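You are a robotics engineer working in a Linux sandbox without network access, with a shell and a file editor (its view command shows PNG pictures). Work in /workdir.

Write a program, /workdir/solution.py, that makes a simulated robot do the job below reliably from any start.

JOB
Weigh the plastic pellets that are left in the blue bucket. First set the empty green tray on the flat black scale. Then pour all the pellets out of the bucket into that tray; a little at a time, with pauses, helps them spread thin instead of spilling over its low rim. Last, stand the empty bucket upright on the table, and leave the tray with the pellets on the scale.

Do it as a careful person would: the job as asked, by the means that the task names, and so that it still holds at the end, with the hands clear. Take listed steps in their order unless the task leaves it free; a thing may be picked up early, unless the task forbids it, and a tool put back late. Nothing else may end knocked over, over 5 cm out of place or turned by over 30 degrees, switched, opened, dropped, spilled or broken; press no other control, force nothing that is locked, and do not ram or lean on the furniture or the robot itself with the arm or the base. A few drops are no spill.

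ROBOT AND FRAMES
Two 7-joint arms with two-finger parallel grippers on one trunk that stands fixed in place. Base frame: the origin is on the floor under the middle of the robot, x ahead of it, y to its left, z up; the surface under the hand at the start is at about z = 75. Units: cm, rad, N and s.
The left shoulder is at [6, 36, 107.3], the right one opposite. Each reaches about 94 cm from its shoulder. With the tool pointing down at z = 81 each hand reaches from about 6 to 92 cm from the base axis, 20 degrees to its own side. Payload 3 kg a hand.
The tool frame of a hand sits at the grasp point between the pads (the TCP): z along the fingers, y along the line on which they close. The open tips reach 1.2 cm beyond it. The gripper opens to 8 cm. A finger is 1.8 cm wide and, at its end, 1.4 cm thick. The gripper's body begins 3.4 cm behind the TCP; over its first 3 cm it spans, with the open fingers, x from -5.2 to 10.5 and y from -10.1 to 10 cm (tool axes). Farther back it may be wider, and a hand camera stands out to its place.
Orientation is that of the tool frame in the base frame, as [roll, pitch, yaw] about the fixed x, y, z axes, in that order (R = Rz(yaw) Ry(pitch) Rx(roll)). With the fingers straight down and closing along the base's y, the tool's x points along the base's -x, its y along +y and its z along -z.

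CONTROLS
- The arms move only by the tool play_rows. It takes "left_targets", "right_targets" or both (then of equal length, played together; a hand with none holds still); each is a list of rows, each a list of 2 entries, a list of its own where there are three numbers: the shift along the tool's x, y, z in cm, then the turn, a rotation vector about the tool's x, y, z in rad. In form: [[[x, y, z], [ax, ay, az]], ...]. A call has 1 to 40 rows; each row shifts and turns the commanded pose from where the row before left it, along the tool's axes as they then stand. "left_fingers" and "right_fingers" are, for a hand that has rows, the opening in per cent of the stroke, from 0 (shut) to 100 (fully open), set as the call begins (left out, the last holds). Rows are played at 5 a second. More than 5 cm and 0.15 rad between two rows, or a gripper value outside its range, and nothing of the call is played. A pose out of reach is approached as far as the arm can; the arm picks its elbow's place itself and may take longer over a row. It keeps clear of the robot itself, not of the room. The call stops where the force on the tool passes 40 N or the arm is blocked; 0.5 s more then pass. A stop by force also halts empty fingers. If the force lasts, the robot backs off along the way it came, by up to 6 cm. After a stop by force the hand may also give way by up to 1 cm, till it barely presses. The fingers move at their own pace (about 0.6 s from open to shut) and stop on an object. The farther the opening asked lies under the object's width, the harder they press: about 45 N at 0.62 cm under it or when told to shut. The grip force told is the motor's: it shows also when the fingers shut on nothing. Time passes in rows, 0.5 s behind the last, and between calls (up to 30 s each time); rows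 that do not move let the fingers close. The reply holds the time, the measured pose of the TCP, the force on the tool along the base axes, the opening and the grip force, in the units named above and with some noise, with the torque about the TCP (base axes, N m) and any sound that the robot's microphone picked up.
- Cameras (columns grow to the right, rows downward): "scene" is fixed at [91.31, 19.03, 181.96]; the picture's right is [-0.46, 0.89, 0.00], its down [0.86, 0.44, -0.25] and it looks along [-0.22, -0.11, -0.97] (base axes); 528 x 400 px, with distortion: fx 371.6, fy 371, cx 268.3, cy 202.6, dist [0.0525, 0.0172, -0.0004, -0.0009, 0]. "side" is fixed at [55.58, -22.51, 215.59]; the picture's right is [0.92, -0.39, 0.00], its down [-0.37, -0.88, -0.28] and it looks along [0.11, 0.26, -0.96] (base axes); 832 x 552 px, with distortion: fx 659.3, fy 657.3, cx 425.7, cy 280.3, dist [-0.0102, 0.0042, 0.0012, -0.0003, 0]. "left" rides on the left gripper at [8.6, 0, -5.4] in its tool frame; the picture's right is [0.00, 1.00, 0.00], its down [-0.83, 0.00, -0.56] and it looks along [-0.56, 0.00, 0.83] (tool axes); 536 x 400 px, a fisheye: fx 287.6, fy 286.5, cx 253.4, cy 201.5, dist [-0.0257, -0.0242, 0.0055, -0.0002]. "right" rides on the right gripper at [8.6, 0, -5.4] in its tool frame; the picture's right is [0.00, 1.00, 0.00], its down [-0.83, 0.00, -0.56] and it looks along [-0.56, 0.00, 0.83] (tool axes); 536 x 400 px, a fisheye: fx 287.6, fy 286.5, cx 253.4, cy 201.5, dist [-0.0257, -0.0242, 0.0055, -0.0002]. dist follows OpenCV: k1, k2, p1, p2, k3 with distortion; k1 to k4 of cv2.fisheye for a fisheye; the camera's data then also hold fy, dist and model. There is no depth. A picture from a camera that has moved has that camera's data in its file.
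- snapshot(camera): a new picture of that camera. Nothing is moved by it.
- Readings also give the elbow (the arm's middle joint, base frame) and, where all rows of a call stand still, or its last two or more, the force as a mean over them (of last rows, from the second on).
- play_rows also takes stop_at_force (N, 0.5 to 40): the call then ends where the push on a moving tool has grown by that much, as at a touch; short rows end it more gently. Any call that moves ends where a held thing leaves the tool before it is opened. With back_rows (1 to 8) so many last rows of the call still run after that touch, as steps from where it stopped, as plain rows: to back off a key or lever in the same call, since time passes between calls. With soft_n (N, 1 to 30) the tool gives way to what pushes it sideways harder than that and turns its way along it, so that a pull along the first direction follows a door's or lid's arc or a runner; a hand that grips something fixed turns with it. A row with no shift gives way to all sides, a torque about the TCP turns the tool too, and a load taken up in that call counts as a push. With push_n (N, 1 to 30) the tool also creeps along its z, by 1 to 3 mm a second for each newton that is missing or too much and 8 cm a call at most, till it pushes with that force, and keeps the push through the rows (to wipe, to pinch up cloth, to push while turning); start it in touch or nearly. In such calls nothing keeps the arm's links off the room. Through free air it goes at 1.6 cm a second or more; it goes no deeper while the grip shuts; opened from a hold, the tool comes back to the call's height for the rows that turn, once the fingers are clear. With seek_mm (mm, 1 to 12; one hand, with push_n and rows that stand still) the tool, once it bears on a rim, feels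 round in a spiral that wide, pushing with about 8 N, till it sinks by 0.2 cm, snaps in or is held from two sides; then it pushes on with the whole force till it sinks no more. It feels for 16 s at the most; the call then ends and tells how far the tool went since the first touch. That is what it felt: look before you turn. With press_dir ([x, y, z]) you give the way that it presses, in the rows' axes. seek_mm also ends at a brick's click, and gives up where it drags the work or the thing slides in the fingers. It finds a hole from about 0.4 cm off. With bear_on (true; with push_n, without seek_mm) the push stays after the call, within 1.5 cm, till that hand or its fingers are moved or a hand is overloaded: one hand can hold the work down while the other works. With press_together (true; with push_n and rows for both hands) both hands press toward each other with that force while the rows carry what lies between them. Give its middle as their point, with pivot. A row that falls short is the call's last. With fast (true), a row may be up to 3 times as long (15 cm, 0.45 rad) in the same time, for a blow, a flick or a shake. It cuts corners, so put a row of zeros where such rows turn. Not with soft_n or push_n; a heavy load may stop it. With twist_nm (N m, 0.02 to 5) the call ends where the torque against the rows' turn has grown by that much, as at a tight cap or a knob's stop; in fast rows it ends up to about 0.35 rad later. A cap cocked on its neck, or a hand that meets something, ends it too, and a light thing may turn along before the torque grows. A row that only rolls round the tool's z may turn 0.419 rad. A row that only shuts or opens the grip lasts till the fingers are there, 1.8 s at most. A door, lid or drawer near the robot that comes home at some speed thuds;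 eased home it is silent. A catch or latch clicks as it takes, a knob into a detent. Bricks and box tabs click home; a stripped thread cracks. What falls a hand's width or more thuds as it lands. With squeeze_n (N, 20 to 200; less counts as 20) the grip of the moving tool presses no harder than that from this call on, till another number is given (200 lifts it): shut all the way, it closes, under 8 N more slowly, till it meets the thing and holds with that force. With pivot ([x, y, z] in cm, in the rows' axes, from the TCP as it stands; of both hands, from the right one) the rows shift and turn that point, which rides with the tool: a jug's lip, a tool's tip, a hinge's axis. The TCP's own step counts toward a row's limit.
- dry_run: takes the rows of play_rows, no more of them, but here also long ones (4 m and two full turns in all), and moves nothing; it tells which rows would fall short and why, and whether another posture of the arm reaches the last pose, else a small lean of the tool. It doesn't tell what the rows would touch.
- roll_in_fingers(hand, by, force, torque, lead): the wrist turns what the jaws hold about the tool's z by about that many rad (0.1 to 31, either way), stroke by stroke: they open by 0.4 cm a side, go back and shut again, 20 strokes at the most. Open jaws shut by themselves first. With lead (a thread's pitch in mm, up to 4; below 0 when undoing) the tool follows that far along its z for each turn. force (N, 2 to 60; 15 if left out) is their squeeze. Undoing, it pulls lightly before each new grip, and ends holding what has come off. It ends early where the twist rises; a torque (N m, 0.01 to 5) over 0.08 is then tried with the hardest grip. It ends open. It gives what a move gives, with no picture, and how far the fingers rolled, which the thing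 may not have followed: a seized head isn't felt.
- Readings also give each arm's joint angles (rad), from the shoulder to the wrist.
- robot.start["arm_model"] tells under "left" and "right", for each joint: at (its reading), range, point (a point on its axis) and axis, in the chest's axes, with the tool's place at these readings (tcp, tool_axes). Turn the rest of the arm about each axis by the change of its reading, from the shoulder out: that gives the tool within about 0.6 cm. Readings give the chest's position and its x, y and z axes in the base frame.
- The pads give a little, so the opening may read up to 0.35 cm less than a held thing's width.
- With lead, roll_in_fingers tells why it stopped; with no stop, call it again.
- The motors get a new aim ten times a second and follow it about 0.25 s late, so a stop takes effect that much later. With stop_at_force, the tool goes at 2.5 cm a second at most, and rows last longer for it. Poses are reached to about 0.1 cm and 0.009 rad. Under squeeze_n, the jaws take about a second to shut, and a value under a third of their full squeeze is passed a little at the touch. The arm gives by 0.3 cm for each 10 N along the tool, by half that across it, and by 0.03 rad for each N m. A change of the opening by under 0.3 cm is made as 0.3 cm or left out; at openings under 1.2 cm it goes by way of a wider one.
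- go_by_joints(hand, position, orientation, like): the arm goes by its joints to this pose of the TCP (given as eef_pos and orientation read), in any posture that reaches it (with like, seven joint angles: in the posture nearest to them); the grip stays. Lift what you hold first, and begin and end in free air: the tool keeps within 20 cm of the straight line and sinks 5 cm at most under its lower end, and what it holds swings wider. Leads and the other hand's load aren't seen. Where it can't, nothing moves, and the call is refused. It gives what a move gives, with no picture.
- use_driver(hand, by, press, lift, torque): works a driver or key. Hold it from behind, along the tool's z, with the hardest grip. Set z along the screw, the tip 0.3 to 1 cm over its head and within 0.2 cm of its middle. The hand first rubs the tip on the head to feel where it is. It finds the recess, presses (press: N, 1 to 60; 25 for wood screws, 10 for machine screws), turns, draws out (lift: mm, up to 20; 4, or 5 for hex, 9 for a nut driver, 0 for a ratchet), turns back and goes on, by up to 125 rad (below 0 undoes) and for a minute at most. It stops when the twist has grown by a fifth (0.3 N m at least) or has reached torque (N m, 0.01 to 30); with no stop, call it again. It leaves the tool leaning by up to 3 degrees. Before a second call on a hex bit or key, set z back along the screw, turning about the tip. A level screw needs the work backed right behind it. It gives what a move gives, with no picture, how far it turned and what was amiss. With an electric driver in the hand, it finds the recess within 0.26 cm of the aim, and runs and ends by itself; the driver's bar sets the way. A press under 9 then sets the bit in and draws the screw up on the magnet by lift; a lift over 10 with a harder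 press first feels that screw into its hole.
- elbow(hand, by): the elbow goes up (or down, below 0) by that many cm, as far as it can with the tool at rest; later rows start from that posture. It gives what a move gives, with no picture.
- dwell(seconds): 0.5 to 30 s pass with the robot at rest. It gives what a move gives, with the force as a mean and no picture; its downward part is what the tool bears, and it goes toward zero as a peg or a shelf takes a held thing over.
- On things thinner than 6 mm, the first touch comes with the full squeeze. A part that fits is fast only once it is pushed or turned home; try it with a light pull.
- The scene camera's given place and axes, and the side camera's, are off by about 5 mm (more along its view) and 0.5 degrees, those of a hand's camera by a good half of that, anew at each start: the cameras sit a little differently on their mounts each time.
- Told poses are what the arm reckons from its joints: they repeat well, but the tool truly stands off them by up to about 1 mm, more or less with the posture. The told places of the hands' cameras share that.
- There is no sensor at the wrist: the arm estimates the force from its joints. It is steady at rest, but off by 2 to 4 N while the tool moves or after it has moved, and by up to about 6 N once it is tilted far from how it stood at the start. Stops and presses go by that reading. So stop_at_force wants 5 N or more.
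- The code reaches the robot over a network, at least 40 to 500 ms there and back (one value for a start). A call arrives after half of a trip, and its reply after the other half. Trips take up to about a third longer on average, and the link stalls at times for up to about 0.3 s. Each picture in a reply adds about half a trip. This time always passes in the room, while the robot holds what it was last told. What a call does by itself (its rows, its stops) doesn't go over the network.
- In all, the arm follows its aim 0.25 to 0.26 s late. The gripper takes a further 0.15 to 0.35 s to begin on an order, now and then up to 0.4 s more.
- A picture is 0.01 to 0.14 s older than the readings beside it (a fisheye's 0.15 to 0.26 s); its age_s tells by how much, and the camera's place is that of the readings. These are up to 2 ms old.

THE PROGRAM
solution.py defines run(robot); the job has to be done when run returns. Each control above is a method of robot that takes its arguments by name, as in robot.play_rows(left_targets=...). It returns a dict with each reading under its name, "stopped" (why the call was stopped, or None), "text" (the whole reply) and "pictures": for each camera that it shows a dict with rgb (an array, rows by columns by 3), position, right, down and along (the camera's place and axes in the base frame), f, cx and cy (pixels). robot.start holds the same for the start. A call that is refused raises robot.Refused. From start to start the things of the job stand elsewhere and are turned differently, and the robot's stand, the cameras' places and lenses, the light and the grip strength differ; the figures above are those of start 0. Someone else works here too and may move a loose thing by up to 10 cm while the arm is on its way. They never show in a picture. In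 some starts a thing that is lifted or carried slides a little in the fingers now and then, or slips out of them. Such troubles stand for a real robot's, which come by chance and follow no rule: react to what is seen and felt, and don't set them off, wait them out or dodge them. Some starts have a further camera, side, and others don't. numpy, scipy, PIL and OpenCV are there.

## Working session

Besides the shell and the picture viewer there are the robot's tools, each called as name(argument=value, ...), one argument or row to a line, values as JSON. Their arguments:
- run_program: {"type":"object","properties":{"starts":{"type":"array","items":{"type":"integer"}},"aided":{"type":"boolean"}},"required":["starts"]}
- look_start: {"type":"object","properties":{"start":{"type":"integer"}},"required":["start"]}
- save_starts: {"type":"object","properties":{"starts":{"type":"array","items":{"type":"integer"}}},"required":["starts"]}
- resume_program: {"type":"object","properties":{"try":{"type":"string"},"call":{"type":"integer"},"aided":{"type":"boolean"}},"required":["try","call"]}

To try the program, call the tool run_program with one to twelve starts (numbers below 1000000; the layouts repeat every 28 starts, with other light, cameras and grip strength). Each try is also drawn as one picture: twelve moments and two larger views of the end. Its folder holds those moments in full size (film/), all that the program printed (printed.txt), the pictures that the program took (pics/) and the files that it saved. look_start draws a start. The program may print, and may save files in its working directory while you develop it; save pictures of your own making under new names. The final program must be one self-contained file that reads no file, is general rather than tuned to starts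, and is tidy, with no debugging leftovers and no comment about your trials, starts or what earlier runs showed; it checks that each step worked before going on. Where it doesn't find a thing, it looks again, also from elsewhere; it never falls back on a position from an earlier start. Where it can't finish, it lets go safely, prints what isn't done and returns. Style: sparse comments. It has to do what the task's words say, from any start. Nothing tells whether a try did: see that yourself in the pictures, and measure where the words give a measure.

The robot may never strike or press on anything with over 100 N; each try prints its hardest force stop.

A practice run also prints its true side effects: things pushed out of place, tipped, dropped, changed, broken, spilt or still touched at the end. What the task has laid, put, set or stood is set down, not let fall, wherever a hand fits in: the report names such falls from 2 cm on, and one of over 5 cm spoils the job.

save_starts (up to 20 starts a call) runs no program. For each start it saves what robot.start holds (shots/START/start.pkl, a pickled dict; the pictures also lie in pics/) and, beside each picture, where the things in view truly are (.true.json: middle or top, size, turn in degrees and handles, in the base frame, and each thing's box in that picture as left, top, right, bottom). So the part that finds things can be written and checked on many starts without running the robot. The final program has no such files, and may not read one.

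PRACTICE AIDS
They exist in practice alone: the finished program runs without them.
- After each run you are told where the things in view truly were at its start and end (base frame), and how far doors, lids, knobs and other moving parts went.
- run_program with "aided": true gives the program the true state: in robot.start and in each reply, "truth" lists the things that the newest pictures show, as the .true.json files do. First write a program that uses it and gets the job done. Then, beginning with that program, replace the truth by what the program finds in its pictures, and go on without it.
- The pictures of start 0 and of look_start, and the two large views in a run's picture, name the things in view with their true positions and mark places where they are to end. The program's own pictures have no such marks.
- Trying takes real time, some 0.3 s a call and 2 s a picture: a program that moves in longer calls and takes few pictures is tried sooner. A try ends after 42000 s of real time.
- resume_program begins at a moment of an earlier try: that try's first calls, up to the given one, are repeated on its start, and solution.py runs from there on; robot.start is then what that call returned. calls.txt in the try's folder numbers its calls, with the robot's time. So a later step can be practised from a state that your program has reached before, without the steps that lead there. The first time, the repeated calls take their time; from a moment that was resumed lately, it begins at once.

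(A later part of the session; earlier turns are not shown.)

run_program(
  starts=[7,22,23,24,13,1],
  aided=true,
)

```text
start 7: the program ran to its end; ended at 447 s after 278 calls; force stops 0; side effects: none; picture: runs/010_start7/film.png
truly, at the start (base frame, cm): finished parts tray middle [68.0, -23.0, 77.0], turned 0.0 degrees; pellet scale middle [78.6, 13.4, 75.9], turned 92.0 degrees; bucket middle [53.9, 44.4, 88.2], turned 160.0 degrees; aisle row first table top top [139.0, 7.0, 75.0], turned 0.0 degrees; bucket handle middle [58.4, 56.9, 98.8], turned to 93.0 degrees (shut 93.0, open -93.0); pellet scale tare button middle [87.0, 19.2, 76.9], slid to -0.0 (shut 0.0, open 0.2)
truly, at the end (base frame, cm): finished parts tray middle [77.3, 14.0, 78.8], turned 2.0 degrees; pellet scale middle [78.6, 13.4, 75.9], turned 92.0 degrees; bucket middle [57.8, 43.9, 88.2], turned 1.0 degrees; aisle row first table top top [139.0, 7.0, 75.0], turned 0.0 degrees; pellet scale tare button middle [87.0, 19.2, 76.9], slid to -0.0 (shut 0.0, open 0.2); bucket handle middle [58.0, 30.6, 98.8], turned to 93.0 degrees (shut 93.0, open -93.0)
truly, parts that move: bucket handle turns from 93 (shut) to -93 (open) degrees: 93 at the start, 91.1 to 93 on the way, 93 at the end; pellet scale tare button slides from 0 (shut) to 2 (open) mm: -0 at the start, -0 to -0 on the way, -0 at the end
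[205 332s] update: scale [32.2 16.3 75.9] yaw 90 tilt 0.0 ERR [-46.4   2.9   0. ] 88 tilt 0 cov 0.5
[205 332s] update: tray [77.  12.8 77. ] yaw 1 tilt 0.0 ERR [-0.2 -1.2 -1.8] -1 tilt 0 cov 1.0
[205 332s] update: bucket [58.1 43.8 88.2] yaw 1 tilt 0.0 ERR [ 0.3 -0.1  0. ] -0 tilt 0 cov 1.0
[209 341s] update: tray [77.9 13.5 77. ] yaw 2 tilt 0.0 ERR [ 0.7 -0.5 -1.8] -0 tilt 0 cov 1.0
[210 341s] update: scale unseen cov 0.38
[210 341s] plan_tray: [-8.8 -2.5  2.5] [0.   0.98 0.19] goal yaw 90
  !![214] stopped in row 12 (right hand): the force on the tool changed by as much as was asked; the commanded pose now lies on the row's line, as far along as the tool got
Starting over: the fingers met something at the tray
[220 356s] update: scale unseen cov 0.33
[227 367s] update: scale [32.1 16.4 75.9] yaw 90 tilt 0.0 ERR [-46.5   3.    0. ] 88 tilt 0 cov 0.5
[227 367s] update: tray [77.  12.8 77. ] yaw 1 tilt 0.0 ERR [-0.3 -1.2 -1.8] -1 tilt 0 cov 1.0
[227 367s] update: bucket [58.1 43.8 88.2] yaw 1 tilt 0.0 ERR [ 0.3 -0.1  0. ] -0 tilt 0 cov 1.0
[231 376s] update: tray [77.9 13.6 77. ] yaw 2 tilt 0.0 ERR [ 0.6 -0.4 -1.8] -0 tilt 0 cov 1.0
[232 376s] update: scale unseen cov 0.38
[232 376s] plan_tray: [-8.8 -2.5  2.4] [-0.   -0.99 -0.14] goal yaw 90
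Starting over: the tray is no longer where it was
[241 387s] update: scale unseen cov 0.33
[248 397s] update: scale [32.1 16.1 75.9] yaw 90 tilt 0.0 ERR [-46.5   2.7   0. ] 88 tilt 0 cov 0.46
[248 397s] update: tray [77.  12.9 77. ] yaw 1 tilt 0.0 ERR [-0.3 -1.1 -1.8] -1 tilt 0 cov 1.0
[248 397s] update: bucket [58.1 43.8 88.2] yaw 1 tilt 0.0 ERR [ 0.3 -0.1  0. ] -0 tilt 0 cov 1.0
[252 407s] update: tray [77.9 13.6 77. ] yaw 2 tilt 0.0 ERR [ 0.6 -0.4 -1.8] -0 tilt 0 cov 1.0
[253 407s] update: scale unseen cov 0.38
[253 407s] plan_tray: [-8.8 -2.5  2.4] [-0.   -0.99 -0.14] goal yaw 90
Starting over: the tray is no longer where it was
[262 417s] update: scale unseen cov 0.33
[269 428s] update: scale [32.2 16.1 75.9] yaw 90 tilt 0.0 ERR [-46.4   2.7   0. ] 88 tilt 0 cov 0.54
[269 428s] update: tray [77.1 12.9 77. ] yaw 1 tilt 0.0 ERR [-0.2 -1.1 -1.8] -1 tilt 0 cov 1.0
[269 428s] update: bucket [58.2 43.8 88.2] yaw 1 tilt 0.0 ERR [ 0.4 -0.1  0. ] -0 tilt 0 cov 1.0
[273 438s] update: tray [78.  13.6 77. ] yaw 2 tilt 0.0 ERR [ 0.7 -0.4 -1.8] -0 tilt 0 cov 1.0
[274 438s] update: scale unseen cov 0.38
[274 438s] plan_tray: [-8.8 -2.5  2.4] [-0.   -0.99 -0.14] goal yaw 90
Starting over: the tray is no longer where it was
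Done.

start 22: the program ran to its end; ended at 293 s after 217 calls; force stops 0; side effects: none; picture: runs/010_start22/film.png
truly, at the start (base frame, cm): finished parts tray middle [53.0, -23.0, 77.0], turned 0.0 degrees; pellet scale middle [72.8, 10.3, 75.9], turned 88.0 degrees; bucket middle [39.1, 24.6, 88.2], turned -84.0 degrees; aisle row first table top top [124.0, 7.0, 75.0], turned 0.0 degrees; bucket handle middle [25.9, 23.3, 98.8], turned to 93.0 degrees (shut 93.0, open -93.0)
truly, at the end (base frame, cm): finished parts tray middle [72.5, 10.3, 78.9], turned -2.0 degrees; pellet scale middle [72.8, 10.3, 75.9], turned 88.0 degrees; bucket middle [47.6, 45.3, 88.2], turned 1.0 degrees; aisle row first table top top [124.0, 7.0, 75.0], turned 0.0 degrees; bucket handle middle [47.8, 32.0, 98.8], turned to 93.0 degrees (shut 93.0, open -93.0)
truly, parts that move: bucket handle turns from 93 (shut) to -93 (open) degrees: 93 at the start, 92.6 to 93 on the way, 93 at the end; pellet scale tare button slides from 0 (shut) to 2 (open) mm: -0 at the start, -0 to -0 on the way, -0 at the end
: 2
[164 223s] grip_on: bucket [72.5 -2.7 99.8] yaw -0 tilt 105.8 ERR [ 1.5 -0.5  0.4] 1 tilt 106 cov 0.88 w 2.76 grip [ -0.8 -13.8  24.2] [ 2.7 -0.1 -3.3]
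  !![165] stops so far: 2
  !![166] stops so far: 2
  !![167] stops so far: 2
  !![168] stops so far: 2
  !![169] stops so far: 2
[171 231s] grip_on: bucket [ 72.1  -1.6 100.3] yaw 0 tilt 109.3 ERR [ 0.9 -0.1  0.2] 1 tilt 110 cov 0.88 w 2.74 grip [ -0.3 -13.8  23.9] [ 2.7  0.  -2.8]
  !![172] stops so far: 2
  !![173] stops so far: 2
  !![174] stops so far: 2
  !![175] stops so far: 2
  !![176] stops so far: 2
[178 238s] grip_on: bucket [ 72.3  -1.  100.6] yaw -0 tilt 112.1 ERR [ 0.5 -0.2  0.3] 1 tilt 112 cov 0.83 w 2.75 grip [ -0.1 -13.8  23.9] [ 2.4 -0.  -2. ]
  !![179] stops so far: 2
  !![180] stops so far: 2
  !![181] stops so far: 2
  !![182] stops so far: 2
  !![183] stops so far: 2
[185 246s] grip_on: bucket [ 72.6  -0.  100.9] yaw -0 tilt 115.1 ERR [ 0.5 -0.1  0.3] 1 tilt 115 cov 0.92 w 2.75 grip [ -0.2 -13.9  23.9] [ 2.3 -0.1 -1.2]
  !![186] stops so far: 2
  !![187] stops so far: 2
  !![188] stops so far: 2
  !![189] stops so far: 2
  !![190] stops so far: 2
[192 254s] grip_on: bucket [ 72.8   1.  101.1] yaw -0 tilt 118.1 ERR [ 0.5 -0.2  0.2] 1 tilt 118 cov 0.88 w 2.75 grip [ -0.3 -13.9  23.8] [ 2.4 -0.1 -0.9]
  !![193] stops so far: 2
  !![194] stops so far: 2
[196 257s] grip_on: bucket [ 72.7   5.2 102.1] yaw -0 tilt 127.4 ERR [ 0.5 -0.1  0.3] 1 tilt 127 cov 0.96 w 2.76 grip [ -0.3 -14.1  23.6] [ 1.9 -0.4 -1. ]
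  !![197] stops so far: 2
  !![198] stops so far: 2
  !![199] stops so far: 2
  !![200] stops so far: 2
  !![201] stops so far: 2
[204 275s] grip_on: bucket [48.7 44.9 95.5] yaw 0 tilt 3.5 ERR [0.8 0.3 0.1] -1 tilt 5 cov 0.62 w 2.75 grip [ -0.7 -14.1  23.8] [-1.3 -0.2 -1. ]
  !![205] stops so far: 2
  !![206] stops so far: 2
  !![207] stops so far: 2
  !![208] stops so far: 2
  !![209] stops so far: 2
  !![210] stops so far: 2
  !![211] stops so far: 2
[212 288s] update: bucket [47.5 45.6 88.2] yaw 1 tilt 0.0 ERR [-0.1  0.3  0. ] 0 tilt 0 cov 1.0
[212 288s] pellets_in_bucket: 0
[212 288s] update: bucket [47.5 45.6 88.2] yaw 1 tilt 0.0 ERR [-0.1  0.3  0. ] 0 tilt 0 cov 1.0
[212 288s] pellets_in_bucket: 0
  !![213] stops so far: 2
  !![214] stops so far: 2
[215 293s] update: tray [72.9  9.9 78.8] yaw -2 tilt 0.0 ERR [ 0.4 -0.4 -0.1] -0 tilt 1 cov 1.0
[217 293s] update: scale [73.1 10.1 75.9] yaw -2 tilt 0.0 ERR [ 0.3 -0.2  0. ] -0 tilt 0 cov 0.54
[217 293s] pellets_in_tray: 0.56
Done.

start 23: the program ran to its end; ended at 170 s after 126 calls; force stops 0; side effects: none; picture: runs/010_start23/film.png
truly, at the start (base frame, cm): finished parts tray middle [63.0, -23.0, 77.0], turned 0.0 degrees; pellet scale middle [45.9, -2.8, 75.9], turned -87.0 degrees; bucket middle [50.3, 28.0, 88.2], turned 7.0 degrees; aisle row first table top top [134.0, 7.0, 75.0], turned 0.0 degrees; bucket handle middle [52.0, 14.8, 98.8], turned to 93.0 degrees (shut 93.0, open -93.0); pellet scale tare button middle [37.6, -8.7, 76.9], slid to -0.0 (shut 0.0, open 0.2)
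truly, at the end (base frame, cm): finished parts tray middle [48.2, -2.6, 78.8], turned 2.0 degrees; pellet scale middle [45.9, -2.8, 75.9], turned -87.0 degrees; bucket middle [50.1, 27.7, 88.2], turned 0.0 degrees; aisle row first table top top [134.0, 7.0, 75.0], turned 0.0 degrees; pellet scale tare button middle [37.6, -8.7, 76.9], slid to -0.0 (shut 0.0, open 0.2); bucket handle middle [50.2, 14.4, 98.8], turned to 93.0 degrees (shut 93.0, open -93.0)
truly, parts that move: bucket handle turns from 93 (shut) to -93 (open) degrees: 93 at the start, 87.4 to 93 on the way, 93 at the end; pellet scale tare button slides from 0 (shut) to 2 (open) mm: -0 at the start, -0 to -0 on the way, -0 at the end
2 w 2.77 grip [ -0.2 -14.1  23.8] [-6.8 -0.4 -0.6]
[46 58s] update: tray [48.2 -3.3 78.8] yaw 3 tilt 0.0 ERR [-0.  -0.7  0. ] 1 tilt 0 cov 1.0
[51 69s] grip_on: bucket [ 47.4 -11.7  97.7] yaw -8 tilt 78.5 ERR [ 0.2 -0.2 -0. ] -1 tilt 78 cov 0.92 w 2.74 grip [ -0.3 -14.2  23.7] [ 0.5 -0.5 -0.5]
[51 69s] update: tray [48.1 -2.9 78.8] yaw 4 tilt 0.0 ERR [-0.1 -0.3  0. ] 2 tilt 0 cov 0.33
[55 74s] grip_on: bucket [ 46.9 -14.9  98.2] yaw -7 tilt 90.4 ERR [ 0.1  0.  -0. ] -0 tilt 90 cov 0.96 w 2.81 grip [ -0.3 -14.2  23.6] [ 3.9 -0.5 -0.5]
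[55 74s] update: tray [48.1 -3.  78.8] yaw 1 tilt 0.0 ERR [-0.1 -0.4  0. ] -1 tilt 0 cov 0.42
[59 79s] grip_on: bucket [ 46.8 -16.2  97.7] yaw -7 tilt 95.5 ERR [ 0.2  0.1 -0.1] -0 tilt 95 cov 0.96 w 2.94 grip [ -0.2 -14.2  23.6] [ 8.1 -0.3 -0.8]
[66 88s] grip_on: bucket [ 46.8 -15.7  98.5] yaw -7 tilt 100.2 ERR [ 0.2  0.2 -0.2] -0 tilt 100 cov 0.96 w 3.04 grip [ -0.1 -14.2  23.7] [10.9 -0.3 -1. ]
[73 97s] grip_on: bucket [ 46.9 -15.   99. ] yaw -8 tilt 103.5 ERR [ 0.2  0.1 -0.2] -1 tilt 103 cov 0.96 w 3.1 grip [ -0.2 -14.3  23.8] [13.  -0.3 -0.7]
[80 106s] grip_on: bucket [ 47.  -14.3  99.5] yaw -7 tilt 106.9 ERR [ 0.1  0.  -0.3] -0 tilt 107 cov 0.96 w 3.17 grip [ -0.1 -14.3  23.9] [14.8 -0.3 -1. ]
[87 114s] grip_on: bucket [ 47.2 -13.9 101.1] yaw -7 tilt 113.5 ERR [ 0.3 -0.  -0.3] 0 tilt 114 cov 0.92 w 3.06 grip [ -0.1 -14.1  24. ] [12.7 -0.2 -1.8]
[94 121s] grip_on: bucket [ 47.3 -12.6 100.8] yaw -7 tilt 114.3 ERR [ 0.4  0.  -0.2] 1 tilt 115 cov 0.88 w 3.06 grip [ -0.  -14.   24.1] [13.3  0.  -2.2]
[101 129s] grip_on: bucket [ 47.2 -11.7 101. ] yaw -8 tilt 117.8 ERR [ 0.3 -0.1 -0. ] 0 tilt 118 cov 0.92 w 3.1 grip [  0.1 -14.   24. ] [13.4 -0.2 -2.2]
[105 133s] grip_on: bucket [ 47.7  -7.5 101.6] yaw -8 tilt 125.1 ERR [ 0.1 -0.  -0.1] 1 tilt 126 cov 0.92 w 3.15 grip [ -0.  -13.9  24.2] [15.1 -0.3 -1.4]
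[113 151s] grip_on: bucket [50.  23.  92.5] yaw 2 tilt 19.3 ERR [0.  0.3 0.1] -0 tilt 22 cov 0.83 w 2.79 grip [  0.  -13.8  24.3] [-4.2  0.8 -0. ]
[121 165s] update: bucket [49.8 27.4 88.2] yaw 1 tilt 0.0 ERR [-0.3 -0.3  0. ] 1 tilt 0 cov 1.0
[121 165s] pellets_in_bucket: 0
[121 165s] update: bucket [49.8 27.4 88.2] yaw 1 tilt 0.0 ERR [-0.3 -0.3  0. ] 1 tilt 0 cov 1.0
[121 165s] pellets_in_bucket: 0
[124 169s] update: tray [48.4 -2.9 78.8] yaw 3 tilt 0.0 ERR [ 0.2 -0.3  0. ] 1 tilt 0 cov 1.0
[126 169s] update: scale [46.  -3.1 75.9] yaw -177 tilt 0.0 ERR [ 0.1 -0.3  0. ] 0 tilt 0 cov 0.42
[126 169s] pellets_in_tray: 0.62
Done.

start 24: the program ran to its end; ended at 215 s after 126 calls; force stops 0; side effects: none; picture: runs/010_start24/film.png
truly, at the start (base frame, cm): finished parts tray middle [68.0, -28.0, 77.0], turned 0.0 degrees; pellet scale middle [86.6, 0.8, 75.9], turned 178.0 degrees; bucket middle [70.0, 30.0, 88.2], turned 0.0 degrees; aisle row first table top top [139.0, 2.0, 75.0], turned 0.0 degrees; bucket handle middle [70.0, 16.7, 98.8], turned to 93.0 degrees (shut 93.0, open -93.0); pellet scale tare button middle [81.4, 9.6, 76.9], slid to -0.0 (shut 0.0, open 0.2)
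truly, at the end (base frame, cm): finished parts tray middle [86.9, -1.6, 78.8], turned 87.0 degrees; pellet scale middle [86.6, 0.8, 75.9], turned 178.0 degrees; bucket middle [69.8, 29.8, 88.2], turned 0.0 degrees; aisle row first table top top [139.0, 2.0, 75.0], turned 0.0 degrees; bucket handle middle [69.9, 16.6, 98.8], turned to 93.0 degrees (shut 93.0, open -93.0); pellet scale tare button middle [81.4, 9.6, 76.9], slid to -0.0 (shut 0.0, open 0.2)
truly, parts that move: bucket handle turns from 93 (shut) to -93 (open) degrees: 93 at the start, 88.8 to 93 on the way, 93 at the end; pellet scale tare button slides from 0 (shut) to 2 (open) mm: -0 at the start, -0 to -0 on the way, -0 at the end
88 w 2.77 grip [  0.3 -14.   23.9] [-3.5 -0.3  0.9]
[46 76s] update: tray [86.8 -1.5 78.8] yaw 87 tilt 0.0 ERR [-0.1  0.1  0. ] 0 tilt 0 cov 1.0
[51 91s] grip_on: bucket [92.9 -8.5 98.2] yaw 37 tilt 80.4 ERR [-0.   0.2  0.2] -1 tilt 81 cov 0.79 w 2.77 grip [  0.1 -13.9  23.6] [ 2.2 -0.2  0.1]
[51 91s] update: tray [86.6 -1.6 78.8] yaw 87 tilt 0.0 ERR [-0.3  0.   0. ] 0 tilt 0 cov 1.0
[55 97s] grip_on: bucket [ 94.  -11.1  98.2] yaw 38 tilt 89.7 ERR [-0.3  0.1  0.1] -0 tilt 90 cov 0.88 w 2.87 grip [  0.2 -13.9  23.6] [ 6.4 -0.1  0.4]
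[55 97s] update: tray [86.6 -1.6 78.8] yaw 87 tilt 0.0 ERR [-0.3  0.   0. ] 0 tilt 0 cov 0.96
[59 102s] grip_on: bucket [ 95.1 -12.1  97.8] yaw 38 tilt 95.9 ERR [-0.3  0.2  0.1] 0 tilt 96 cov 0.88 w 3.0 grip [  0.4 -13.9  23.5] [10.4  0.7  0.4]
[66 114s] grip_on: bucket [ 94.8 -12.   98.7] yaw 37 tilt 100.4 ERR [-0.5  0.1  0.2] 0 tilt 100 cov 0.83 w 3.1 grip [  0.5 -13.8  23.6] [13.   0.5  0.2]
[73 124s] grip_on: bucket [ 94.4 -11.2  99.2] yaw 38 tilt 104.2 ERR [-0.5  0.2  0.1] -0 tilt 104 cov 0.96 w 3.17 grip [  0.6 -13.8  23.6] [14.7  0.8 -0.2]
[80 136s] grip_on: bucket [ 93.8 -10.7  99.6] yaw 37 tilt 106.9 ERR [-0.4  0.1  0. ] 0 tilt 107 cov 0.96 w 3.23 grip [  0.7 -13.8  23.9] [16.9  0.4 -0.4]
[87 146s] grip_on: bucket [ 93.7 -10.4 101.2] yaw 37 tilt 114.6 ERR [-0.4 -0.1  0. ] -1 tilt 115 cov 0.92 w 3.1 grip [  0.5 -13.8  24. ] [14.1 -0.  -0.1]
[94 156s] grip_on: bucket [ 92.8  -9.3 100.8] yaw 38 tilt 114.9 ERR [-0.4 -0.1  0.1] -0 tilt 115 cov 0.83 w 3.1 grip [  0.5 -13.7  24. ] [13.9  0.1 -0. ]
[101 165s] grip_on: bucket [ 92.1  -8.4 100.8] yaw 37 tilt 117.3 ERR [-0.4 -0.   0.1] -1 tilt 118 cov 0.88 w 3.14 grip [  0.6 -13.8  24. ] [14.4  0.4 -0. ]
[105 170s] grip_on: bucket [ 89.7  -5.  101.6] yaw 37 tilt 125.1 ERR [-0.2  0.   0.1] -1 tilt 125 cov 0.96 w 3.2 grip [  0.4 -13.7  24. ] [16.2  0.1 -0.1]
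[113 190s] grip_on: bucket [69.8 25.9 92.7] yaw -0 tilt 17.3 ERR [-0.1  0.1 -0.1] -0 tilt 20 cov 0.75 w 2.77 grip [  0.4 -13.8  24.4] [-1.2 -0.1 -0.3]
[121 208s] update: bucket [69.7 29.7 88.2] yaw 2 tilt 0.0 ERR [-0.1 -0.1  0. ] 2 tilt 0 cov 1.0
[121 208s] pellets_in_bucket: 0
[121 208s] update: bucket [69.7 29.7 88.2] yaw 2 tilt 0.0 ERR [-0.1 -0.1  0. ] 2 tilt 0 cov 1.0
[121 208s] pellets_in_bucket: 0
[124 213s] update: tray [86.9 -1.4 78.8] yaw 87 tilt 0.0 ERR [-0.   0.2  0. ] 0 tilt 0 cov 1.0
[126 213s] update: scale [87.   1.  75.9] yaw 88 tilt 0.0 ERR [0.4 0.2 0. ] 0 tilt 0 cov 0.58
[126 213s] pellets_in_tray: 0.61
Done.

start 13: the program ran to its end; ended at 193 s after 142 calls; force stops 0; side effects: none; picture: runs/010_start13/film.png
truly, at the start (base frame, cm): finished parts tray middle [68.0, -28.0, 77.0], turned 0.0 degrees; pellet scale middle [70.0, -2.0, 75.9], turned 90.0 degrees; bucket middle [57.6, 25.4, 88.2], turned 174.0 degrees; aisle row first table top top [139.0, 2.0, 75.0], turned 0.0 degrees; bucket handle middle [59.1, 38.6, 98.8], turned to 93.0 degrees (shut 93.0, open -93.0)
truly, at the end (base frame, cm): finished parts tray middle [68.3, -1.4, 78.8], turned 0.0 degrees; pellet scale middle [70.0, -2.0, 75.9], turned 90.0 degrees; bucket middle [57.1, 26.0, 88.2], turned -1.0 degrees; aisle row first table top top [139.0, 2.0, 75.0], turned 0.0 degrees; bucket handle middle [56.9, 12.8, 98.8], turned to 93.0 degrees (shut 93.0, open -93.0); pellet scale tare button middle [78.6, 3.5, 76.9], slid to -0.0 (shut 0.0, open 0.2)
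truly, parts that move: bucket handle turns from 93 (shut) to -93 (open) degrees: 93 at the start, 85.4 to 93 on the way, 93 at the end; pellet scale tare button slides from 0 (shut) to 2 (open) mm: -0 at the start, -0 to -0 on the way, -0 at the end
 [ -0.  -14.   23.8] [-4.9  2.9 -0.2]
[62 85s] update: tray [67.7 -1.8 78.8] yaw -0 tilt 0.0 ERR [-0.6 -0.4  0. ] -0 tilt 0 cov 1.0
[67 95s] grip_on: bucket [ 68.  -12.3  98.2] yaw -1 tilt 82.8 ERR [ 0.2 -0.9  0.4] -0 tilt 79 cov 0.79 w 2.61 grip [  0.  -14.2  24.6] [-2.   1.3 -0.6]
[67 95s] update: tray [67.8 -1.8 78.8] yaw -0 tilt 0.0 ERR [-0.5 -0.4  0. ] -0 tilt 0 cov 0.62
[71 100s] grip_on: bucket [ 68.3 -14.5  98.7] yaw -1 tilt 93.7 ERR [ 0.2 -1.2  0.5] -2 tilt 89 cov 0.62 w 2.64 grip [ -0.1 -14.5  24.7] [-1.7  0.5 -0.9]
[71 100s] update: tray [67.8 -1.9 78.8] yaw -1 tilt 0.0 ERR [-0.5 -0.5  0. ] -1 tilt 0 cov 0.58
[75 103s] grip_on: bucket [ 68.5 -15.1  97.7] yaw 0 tilt 96.0 ERR [ 0.5 -0.8  0. ] -2 tilt 93 cov 0.92 w 2.7 grip [ -0.1 -14.6  24.8] [ 2.3  0.6 -1.4]
[82 113s] grip_on: bucket [ 68.6 -14.1  97.9] yaw 2 tilt 96.5 ERR [ 0.7 -0.4 -0.6] -0 tilt 98 cov 1.0 w 2.76 grip [ -0.1 -14.4  25.5] [ 8.5  2.  -1.1]
[89 123s] grip_on: bucket [ 68.2 -13.6  99.2] yaw -0 tilt 104.2 ERR [ 0.5 -0.8 -0.1] -0 tilt 104 cov 0.75 w 2.85 grip [ -0.2 -14.5  25.5] [10.1  1.6  0. ]
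[96 131s] grip_on: bucket [ 68.3 -12.8  99.6] yaw -0 tilt 107.4 ERR [ 0.3 -0.8 -0.1] -1 tilt 107 cov 0.92 w 2.91 grip [ -0.5 -14.5  25.5] [11.5  1.6  1.3]
[103 139s] grip_on: bucket [ 68.7 -12.4 101. ] yaw 1 tilt 113.4 ERR [ 0.7 -0.7 -0.3] 0 tilt 115 cov 0.92 w 2.79 grip [ -0.6 -14.4  25.7] [10.1  2.5  1.7]
[110 146s] grip_on: bucket [ 68.3 -11.2 100.8] yaw 0 tilt 114.7 ERR [ 0.5 -0.9 -0.1] 0 tilt 116 cov 0.96 w 2.82 grip [ -0.5 -14.3  25.8] [10.   2.3  1.5]
[117 153s] grip_on: bucket [ 68.3 -10.1 100.9] yaw -0 tilt 116.8 ERR [ 0.5 -0.9 -0. ] -1 tilt 118 cov 0.96 w 2.82 grip [ -0.6 -14.3  25.8] [10.8  2.1  2.3]
[121 157s] grip_on: bucket [ 68.1  -5.7 101.6] yaw -0 tilt 126.1 ERR [ 0.2 -0.6  0.2] -1 tilt 126 cov 0.96 w 2.88 grip [ -0.5 -14.3  25.5] [11.5  1.8  2.7]
[129 174s] grip_on: bucket [57.1 20.4 92.8] yaw 0 tilt 20.4 ERR [-0.   0.1 -0.3] 3 tilt 22 cov 0.96 w 2.64 grip [ -0.3 -14.   25.2] [-8.9  1.6  2.2]
[137 188s] update: bucket [56.9 26.  88.2] yaw -0 tilt 0.0 ERR [-0.2  0.   0. ] 1 tilt 0 cov 1.0
[137 188s] pellets_in_bucket: 0
[137 188s] update: bucket [56.9 26.  88.2] yaw -1 tilt 0.0 ERR [-0.2  0.   0. ] 0 tilt 0 cov 1.0
[137 188s] pellets_in_bucket: 0
[140 193s] update: tray [68.3 -1.6 78.8] yaw -0 tilt 0.0 ERR [-0.  -0.2  0. ] -0 tilt 0 cov 1.0
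[142 193s] update: scale [70.2 -2.4 75.9] yaw -0 tilt 0.0 ERR [ 0.2 -0.4  0. ] -0 tilt 0 cov 0.42
[142 193s] pellets_in_tray: 0.57
Done.

start 1: the program ran to its end; ended at 165 s after 126 calls; force stops 0; side effects: none; picture: runs/010_start1/film.png
truly, at the start (base frame, cm): finished parts tray middle [73.0, -28.0, 77.0], turned 0.0 degrees; pellet scale middle [75.0, -2.0, 75.9], turned 90.0 degrees; bucket middle [63.3, 29.9, 88.2], turned 85.0 degrees; aisle row first table top top [144.0, 2.0, 75.0], turned 0.0 degrees; bucket handle middle [76.5, 28.7, 98.8], turned to 93.0 degrees (shut 93.0, open -93.0); pellet scale tare button middle [83.6, 3.5, 76.9], slid to -0.0 (shut 0.0, open 0.2)
truly, at the end (base frame, cm): finished parts tray middle [73.8, -2.6, 78.8], turned 0.0 degrees; pellet scale middle [75.0, -2.0, 75.9], turned 90.0 degrees; bucket middle [62.6, 29.5, 88.2], turned 2.0 degrees; aisle row first table top top [144.0, 2.0, 75.0], turned 0.0 degrees; bucket handle middle [62.9, 16.2, 98.8], turned to 93.0 degrees (shut 93.0, open -93.0); pellet scale tare button middle [83.6, 3.5, 76.9], slid to -0.0 (shut 0.0, open 0.2)
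truly, parts that move: bucket handle turns from 93 (shut) to -93 (open) degrees: 93 at the start, 91.5 to 93 on the way, 93 at the end; pellet scale tare button slides from 0 (shut) to 2 (open) mm: -0 at the start, -0 to -0 on the way, -0 at the end
ilt 5 cov 0.79 w 2.77 grip [ -0.2 -14.1  23.7] [-5.7 -2.1 -0.6]
[46 63s] update: tray [73.1 -2.9 78.8] yaw -0 tilt 0.0 ERR [-0.7 -0.3  0. ] -0 tilt 0 cov 1.0
[51 73s] grip_on: bucket [ 76.  -12.8  98.1] yaw 10 tilt 80.4 ERR [ 0.9 -0.8  0.1] 1 tilt 80 cov 0.88 w 2.73 grip [ -0.3 -14.1  24.5] [-0.2  0.4 -0.8]
[51 73s] update: tray [73.3 -2.8 78.8] yaw -0 tilt 0.0 ERR [-0.5 -0.2  0. ] -0 tilt 0 cov 0.67
[55 78s] grip_on: bucket [ 76.2 -15.3  98.5] yaw 8 tilt 91.5 ERR [ 1.5 -0.6 -0.2] 2 tilt 93 cov 0.88 w 2.73 grip [ -0.7 -14.1  24.8] [ 2.2  0.6 -1.9]
[55 78s] update: tray [73.2 -2.9 78.8] yaw 0 tilt 0.0 ERR [-0.6 -0.3  0. ] 0 tilt 0 cov 0.71
[59 82s] grip_on: bucket [ 76.  -16.9  98.5] yaw 7 tilt 99.5 ERR [ 1.6 -0.7 -0.2] 1 tilt 100 cov 0.92 w 2.73 grip [ -0.8 -14.2  24.9] [ 2.7  0.2 -1.9]
[66 90s] grip_on: bucket [ 75.2 -16.4  99.4] yaw 7 tilt 103.6 ERR [ 1.  -1.   0.2] 1 tilt 104 cov 1.0 w 2.73 grip [ -0.4 -14.2  25. ] [ 2.1 -0.1 -1.3]
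[73 97s] grip_on: bucket [ 75.6 -15.2  99.8] yaw 7 tilt 106.0 ERR [ 0.9 -1.   0.4] 0 tilt 106 cov 1.0 w 2.77 grip [ -0.4 -14.1  24.9] [ 2.1 -0.1 -0.9]
[80 104s] grip_on: bucket [ 75.5 -14.3 100. ] yaw 8 tilt 108.2 ERR [ 0.9 -0.9  0.4] 1 tilt 108 cov 1.0 w 2.77 grip [ -0.4 -14.   25. ] [ 2.9 -0.1 -0.4]
[87 112s] grip_on: bucket [ 75.4 -13.5 100.6] yaw 7 tilt 112.4 ERR [ 0.7 -1.   0.4] 0 tilt 113 cov 0.96 w 2.73 grip [ -0.4 -14.   25.1] [ 2.4 -0.2 -0.3]
[94 119s] grip_on: bucket [ 75.1 -12.5 100.8] yaw 7 tilt 114.9 ERR [ 0.5 -1.   0.7] 0 tilt 115 cov 1.0 w 2.73 grip [ -0.2 -13.9  25. ] [ 2.2 -0.3 -0.1]
[101 127s] grip_on: bucket [ 75.  -11.5 101. ] yaw 8 tilt 117.4 ERR [ 0.4 -1.   0.7] 1 tilt 118 cov 1.0 w 2.73 grip [ -0.1 -13.9  25.1] [ 2.4 -0.2 -0.1]
[105 130s] grip_on: bucket [ 74.5  -7.4 102.1] yaw 7 tilt 126.7 ERR [ 0.2 -0.9  1. ] 0 tilt 127 cov 0.96 w 2.77 grip [ -0.1 -13.9  25.1] [ 2.6 -0.4  0.3]
[113 148s] grip_on: bucket [63.2 28.5 95.7] yaw -1 tilt 6.3 ERR [ 0.4  0.2 -0.6] -1 tilt 8 cov 0.83 w 2.77 grip [ -0.2 -14.   24.5] [-3.5 -0.9 -0.6]
[121 160s] update: bucket [62.4 29.5 88.2] yaw 2 tilt 0.0 ERR [-0.2 -0.   0. ] 0 tilt 0 cov 1.0
[121 160s] pellets_in_bucket: 0
[121 160s] update: bucket [62.4 29.5 88.2] yaw 2 tilt 0.0 ERR [-0.2 -0.   0. ] 0 tilt 0 cov 1.0
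[121 160s] pellets_in_bucket: 0
[124 165s] update: tray [74.  -2.8 78.8] yaw -0 tilt 0.0 ERR [ 0.2 -0.2  0. ] -0 tilt 0 cov 1.0
[126 165s] update: scale [75.7 -2.9 75.9] yaw 1 tilt 0.0 ERR [ 0.7 -0.9  0. ] 1 tilt 0 cov 0.46
[126 165s] pellets_in_tray: 0.49
Done.
```

```bash
cd /workdir; grep -v "stops so far" runs/010_start7/printed.txt | head -62 | cut -c1-170 | grep -v "grip_on: bucket.*tilt 1[01]"; grep -h "take" runs/010_start*/printed.txt
```

```text
[0 0s] update: scale [79.1 13.2 75.9] yaw 2 tilt 0.0 ERR [ 0.5 -0.2  0. ] -0 tilt 0 cov 0.96
[0 0s] update: tray [ 68.  -23.4  77. ] yaw -0 tilt 0.0 ERR [ 0.  -0.4  0. ] -0 tilt 0 cov 1.0
[0 0s] update: bucket [54.1 44.7 88.2] yaw 160 tilt 0.0 ERR [0.2 0.3 0. ] -0 tilt 0 cov 0.96
[4 9s] update: tray [ 68.2 -23.3  77. ] yaw -0 tilt 0.0 ERR [ 0.2 -0.3  0. ] -0 tilt 0 cov 1.0
[5 9s] update: scale [79.5 13.7 75.9] yaw 1 tilt 0.0 ERR [0.9 0.3 0. ] -1 tilt 0 cov 0.92
[5 9s] plan_tray: [-8.8 -2.5  2.4] [-0.   -0.99 -0.14] goal yaw 1
[11 23s] take: tray [ 68.1 -23.2  77. ] yaw 0 tilt 0.0 ERR [-0.2  0.7  0. ] 5 tilt 0 cov 0.92 w 0.53 g 34.1
[16 26s] grip_on: tray [ 68.7 -24.3  80.2] yaw -5 tilt 5.6 ERR [ 0.5 -0.4  0. ] -0 tilt 0 cov 0.79 w 0.53 grip [-9.2 -2.5  2.4] [-1.5 -5.6 -5.5]
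[16 26s] update: scale [79.2 12.6 75.9] yaw 2 tilt 0.0 ERR [ 0.6 -0.8  0. ] -0 tilt 0 cov 0.92
[21 33s] grip_on: tray [77.6 13.5 80.2] yaw 1 tilt 0.2 ERR [ 0.4 -0.4 -0.1] -1 tilt 6 cov 0.75 w 0.5 grip [-9.1 -2.5  2.5] [-0.4 -0.1 -0.4]
[21 33s] update: scale unseen cov 0.25
[28 49s] update: tray [77.2 13.5 78.8] yaw 2 tilt 0.0 ERR [ 0.  -0.5  0. ] -0 tilt 0 cov 1.0
[30 49s] update: scale unseen cov 0.25
[33 53s] update: bucket [54.1 44.4 88.2] yaw 160 tilt 0.0 ERR [ 0.2 -0.   0. ] 0 tilt 0 cov 1.0
[33 53s] plan_pour: None
[34 60s] plan_turn: [  0.  -14.   23.7] to [58.1 44.4] 0
[40 72s] take: bucket [54.2 44.4 88.2] yaw 160 tilt 0.0 ERR [ 0.3 -0.   0. ] 0 tilt 0 cov 0.58 w 2.74 g 34.3
  !![43] stopped in row 10 (left hand): the force on the tool changed by as much as was asked; the commanded pose now lies on the row's line, as far along as the tool got
[49 97s] update: bucket [58.6 44.3 88.2] yaw 1 tilt 0.0 ERR [ 0.2 -0.1  0. ] 1 tilt 0 cov 1.0
[49 97s] plan_pour: (array([58.6, 44.3]), False, 7, 0)
[56 113s] take: bucket [58.7 44.2 88.2] yaw 1 tilt 0.0 ERR [ 0.3 -0.1  0. ] 0 tilt 0 cov 0.71 w 2.74 g 34.4
[62 118s] grip_on: bucket [58.9 43.6 88.9] yaw -0 tilt 4.2 ERR [ 0.7  0.  -0.5] -0 tilt 4 cov 0.92 w 2.76 grip [ -0.5 -14.1  23.9] [-3.5 -0.6 -0.6]
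[62 118s] update: tray [77.3 13.6 78.8] yaw 2 tilt 0.0 ERR [ 0.1 -0.4  0. ] -0 tilt 0 cov 1.0
[67 130s] grip_on: bucket [79.5  3.9 98.4] yaw 9 tilt 82.3 ERR [ 1.8 -0.1 -0.1] 0 tilt 82 cov 0.83 w 2.74 grip [ -0.7 -14.1  24.1] [ 0.8  1.4 -1.9]
[67 130s] update: tray [77.2 13.5 78.8] yaw 2 tilt 0.0 ERR [-0.  -0.5  0. ] 0 tilt 0 cov 1.0
[71 136s] grip_on: bucket [79.   1.1 99. ] yaw 8 tilt 93.5 ERR [ 1.9 -0.2  0.1] 1 tilt 93 cov 0.83 w 2.76 grip [ -0.8 -14.2  23.9] [ 1.8  1.7 -2. ]
[71 136s] update: tray [77.2 13.5 78.8] yaw 2 tilt 0.0 ERR [ 0.  -0.5  0. ] -0 tilt 0 cov 0.67
[75 141s] grip_on: bucket [79.  -0.6 98.7] yaw 7 tilt 99.8 ERR [ 1.8 -0.2  0.1] 1 tilt 99 cov 0.79 w 2.78 grip [ -0.8 -14.2  24. ] [ 2.5  1.2 -2.2]
[121 203s] grip_on: bucket [ 77.8   9.1 101.7] yaw 7 tilt 126.1 ERR [ 0.6 -0.2 -0.2] 0 tilt 127 cov 0.92 w 2.88 grip [ -0.1 -14.4  24. ] [ 6.9 -0.1 -0.9]
[137 237s] update: bucket [58.  43.9 88.2] yaw 1 tilt 0.0 ERR [ 0.2 -0.   0. ] 0 tilt 0 cov 1.0
[137 237s] pellets_in_bucket: 0
[137 237s] update: bucket [58.  43.9 88.2] yaw 1 tilt 0.0 ERR [ 0.2 -0.   0. ] 0 tilt 0 cov 1.0
[137 237s] pellets_in_bucket: 0
[140 242s] update: tray [77.2 13.5 78.8] yaw 2 tilt 0.0 ERR [ 0.  -0.5  0. ] -0 tilt 0 cov 1.0
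[142 242s] update: scale [33.2 16.5 75.9] yaw 91 tilt 0.0 ERR [-45.4   3.1   0. ] 89 tilt 0 cov 0.54
Starting over: the tray does not stand well on the scale
[143 242s] update: scale [32.8 15.  75.9] yaw 91 tilt 0.0 ERR [-45.8   1.6   0. ] 89 tilt 0 cov 0.46
[143 242s] update: tray [77.9 13.4 77. ] yaw 2 tilt 0.0 ERR [ 0.7 -0.6 -1.8] -0 tilt 0 cov 1.0
[143 242s] update: bucket [58.1 43.8 88.2] yaw 1 tilt 0.0 ERR [ 0.3 -0.1  0. ] 0 tilt 0 cov 1.0
[146 248s] update: tray [77.9 13.5 77. ] yaw 2 tilt 0.0 ERR [ 0.7 -0.5 -1.8] -0 tilt 0 cov 1.0
[147 248s] update: scale unseen cov 0.29
[147 248s] plan_tray: [-8.8 -2.5  2.4] [-0.   -0.99 -0.14] goal yaw 91
Starting over: the tray is no longer where it was
[156 258s] update: scale unseen cov 0.33
[163 269s] update: scale [32.2 16.2 75.9] yaw 90 tilt 0.0 ERR [-46.4   2.8   0. ] 88 tilt 0 cov 0.5
[163 269s] update: tray [77.  12.7 77. ] yaw 1 tilt 0.0 ERR [-0.2 -1.3 -1.8] -1 tilt 0 cov 1.0
[163 269s] update: bucket [58.2 43.8 88.2] yaw 1 tilt 0.0 ERR [ 0.4 -0.1  0. ] 0 tilt 0 cov 1.0
[167 279s] update: tray [77.9 13.6 77. ] yaw 2 tilt 0.0 ERR [ 0.7 -0.4 -1.8] -0 tilt 0 cov 1.0
[168 279s] update: scale unseen cov 0.38
[168 279s] plan_tray: [-8.8 -2.5  2.4] [-0.   -0.99 -0.14] goal yaw 90
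Starting over: the tray is no longer where it was
[177 289s] update: scale unseen cov 0.29
[184 299s] update: scale [32.1 16.3 75.9] yaw 90 tilt 0.0 ERR [-46.5   2.9   0. ] 88 tilt 0 cov 0.5
[184 299s] update: tray [77.  12.8 77. ] yaw 1 tilt 0.0 ERR [-0.2 -1.2 -1.8] -1 tilt 0 cov 1.0
[184 299s] update: bucket [58.2 43.8 88.2] yaw 1 tilt 0.0 ERR [ 0.4 -0.1  0. ] 0 tilt 0 cov 1.0
[11 17s] take: tray [ 73.1 -28.   77. ] yaw -0 tilt 0.0 ERR [0.1 0.1 0. ] -0 tilt 0 cov 0.96 w 0.31 g 40.5
[40 54s] take: bucket [63.5 30.  88.2] yaw 85 tilt 0.0 ERR [ 0.1  0.1 -0.1] -0 tilt 0 cov 0.58 w 2.73 g 41.2
[26 32s] take: tray [ 73.9 -31.   77. ] yaw 1 tilt 0.0 ERR [-0.  0.  0.] -1 tilt 0 cov 0.96 w 0.3 g 34.5
[55 72s] take: bucket [57.4 25.3 88.2] yaw 174 tilt 0.0 ERR [-0.2  0.   0. ] 1 tilt 0 cov 0.5 w 2.76 g 34.2
[30 39s] take: tray [ 46.5 -30.   77. ] yaw -2 tilt 0.0 ERR [0.1 0.1 0. ] -0 tilt 0 cov 1.0 w 0.3 g 45.2
[50 62s] take: tray [ 46.5 -30.6  77. ] yaw -2 tilt 0.0 ERR [0.1 0.  0. ] -0 tilt 0 cov 1.0 w 0.3 g 45.5
[86 111s] take: tray [39.1 23.7 77. ] yaw -18 tilt 0.0 ERR [ 0.2 -0.1  0. ] 1 tilt 0 cov 0.83 w 0.3 g 45.4
[115 151s] take: bucket [31.2 44.3 88.2] yaw -53 tilt 0.0 ERR [-0.6 -0.7 -0.1] 1 tilt 0 cov 0.58 w 0.39 g 44.8
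[131 185s] take: bucket [44.6 45.4 88.2] yaw -0 tilt 0.0 ERR [ 0.  -0.  -0.1] -0 tilt 0 cov 0.62 w 2.73 g 44.8
[11 17s] take: tray [ 63.  -23.2  77. ] yaw 0 tilt 0.0 ERR [-0. -0.  0.] 0 tilt 0 cov 0.96 w 0.3 g 27.7
[40 54s] take: bucket [50.1 27.6 88.2] yaw 8 tilt 0.0 ERR [-0.2 -0.1 -0.1] -0 tilt 0 cov 0.62 w 2.74 g 28.1
[11 23s] take: tray [ 67.8 -27.8  77. ] yaw 0 tilt 0.0 ERR [-0.1 -0.4  0. ] -3 tilt 0 cov 0.96 w 0.49 g 27.0
[40 71s] take: bucket [70.1 29.6 88.2] yaw 1 tilt 0.0 ERR [ 0.1 -0.2 -0.1] 1 tilt 0 cov 0.58 w 2.74 g 26.7
[11 23s] take: tray [ 68.1 -23.2  77. ] yaw 0 tilt 0.0 ERR [-0.2  0.7  0. ] 5 tilt 0 cov 0.92 w 0.53 g 34.1
[40 72s] take: bucket [54.2 44.4 88.2] yaw 160 tilt 0.0 ERR [ 0.3 -0.   0. ] 0 tilt 0 cov 0.58 w 2.74 g 34.3
[56 113s] take: bucket [58.7 44.2 88.2] yaw 1 tilt 0.0 ERR [ 0.3 -0.1  0. ] 0 tilt 0 cov 0.71 w 2.74 g 34.4
```

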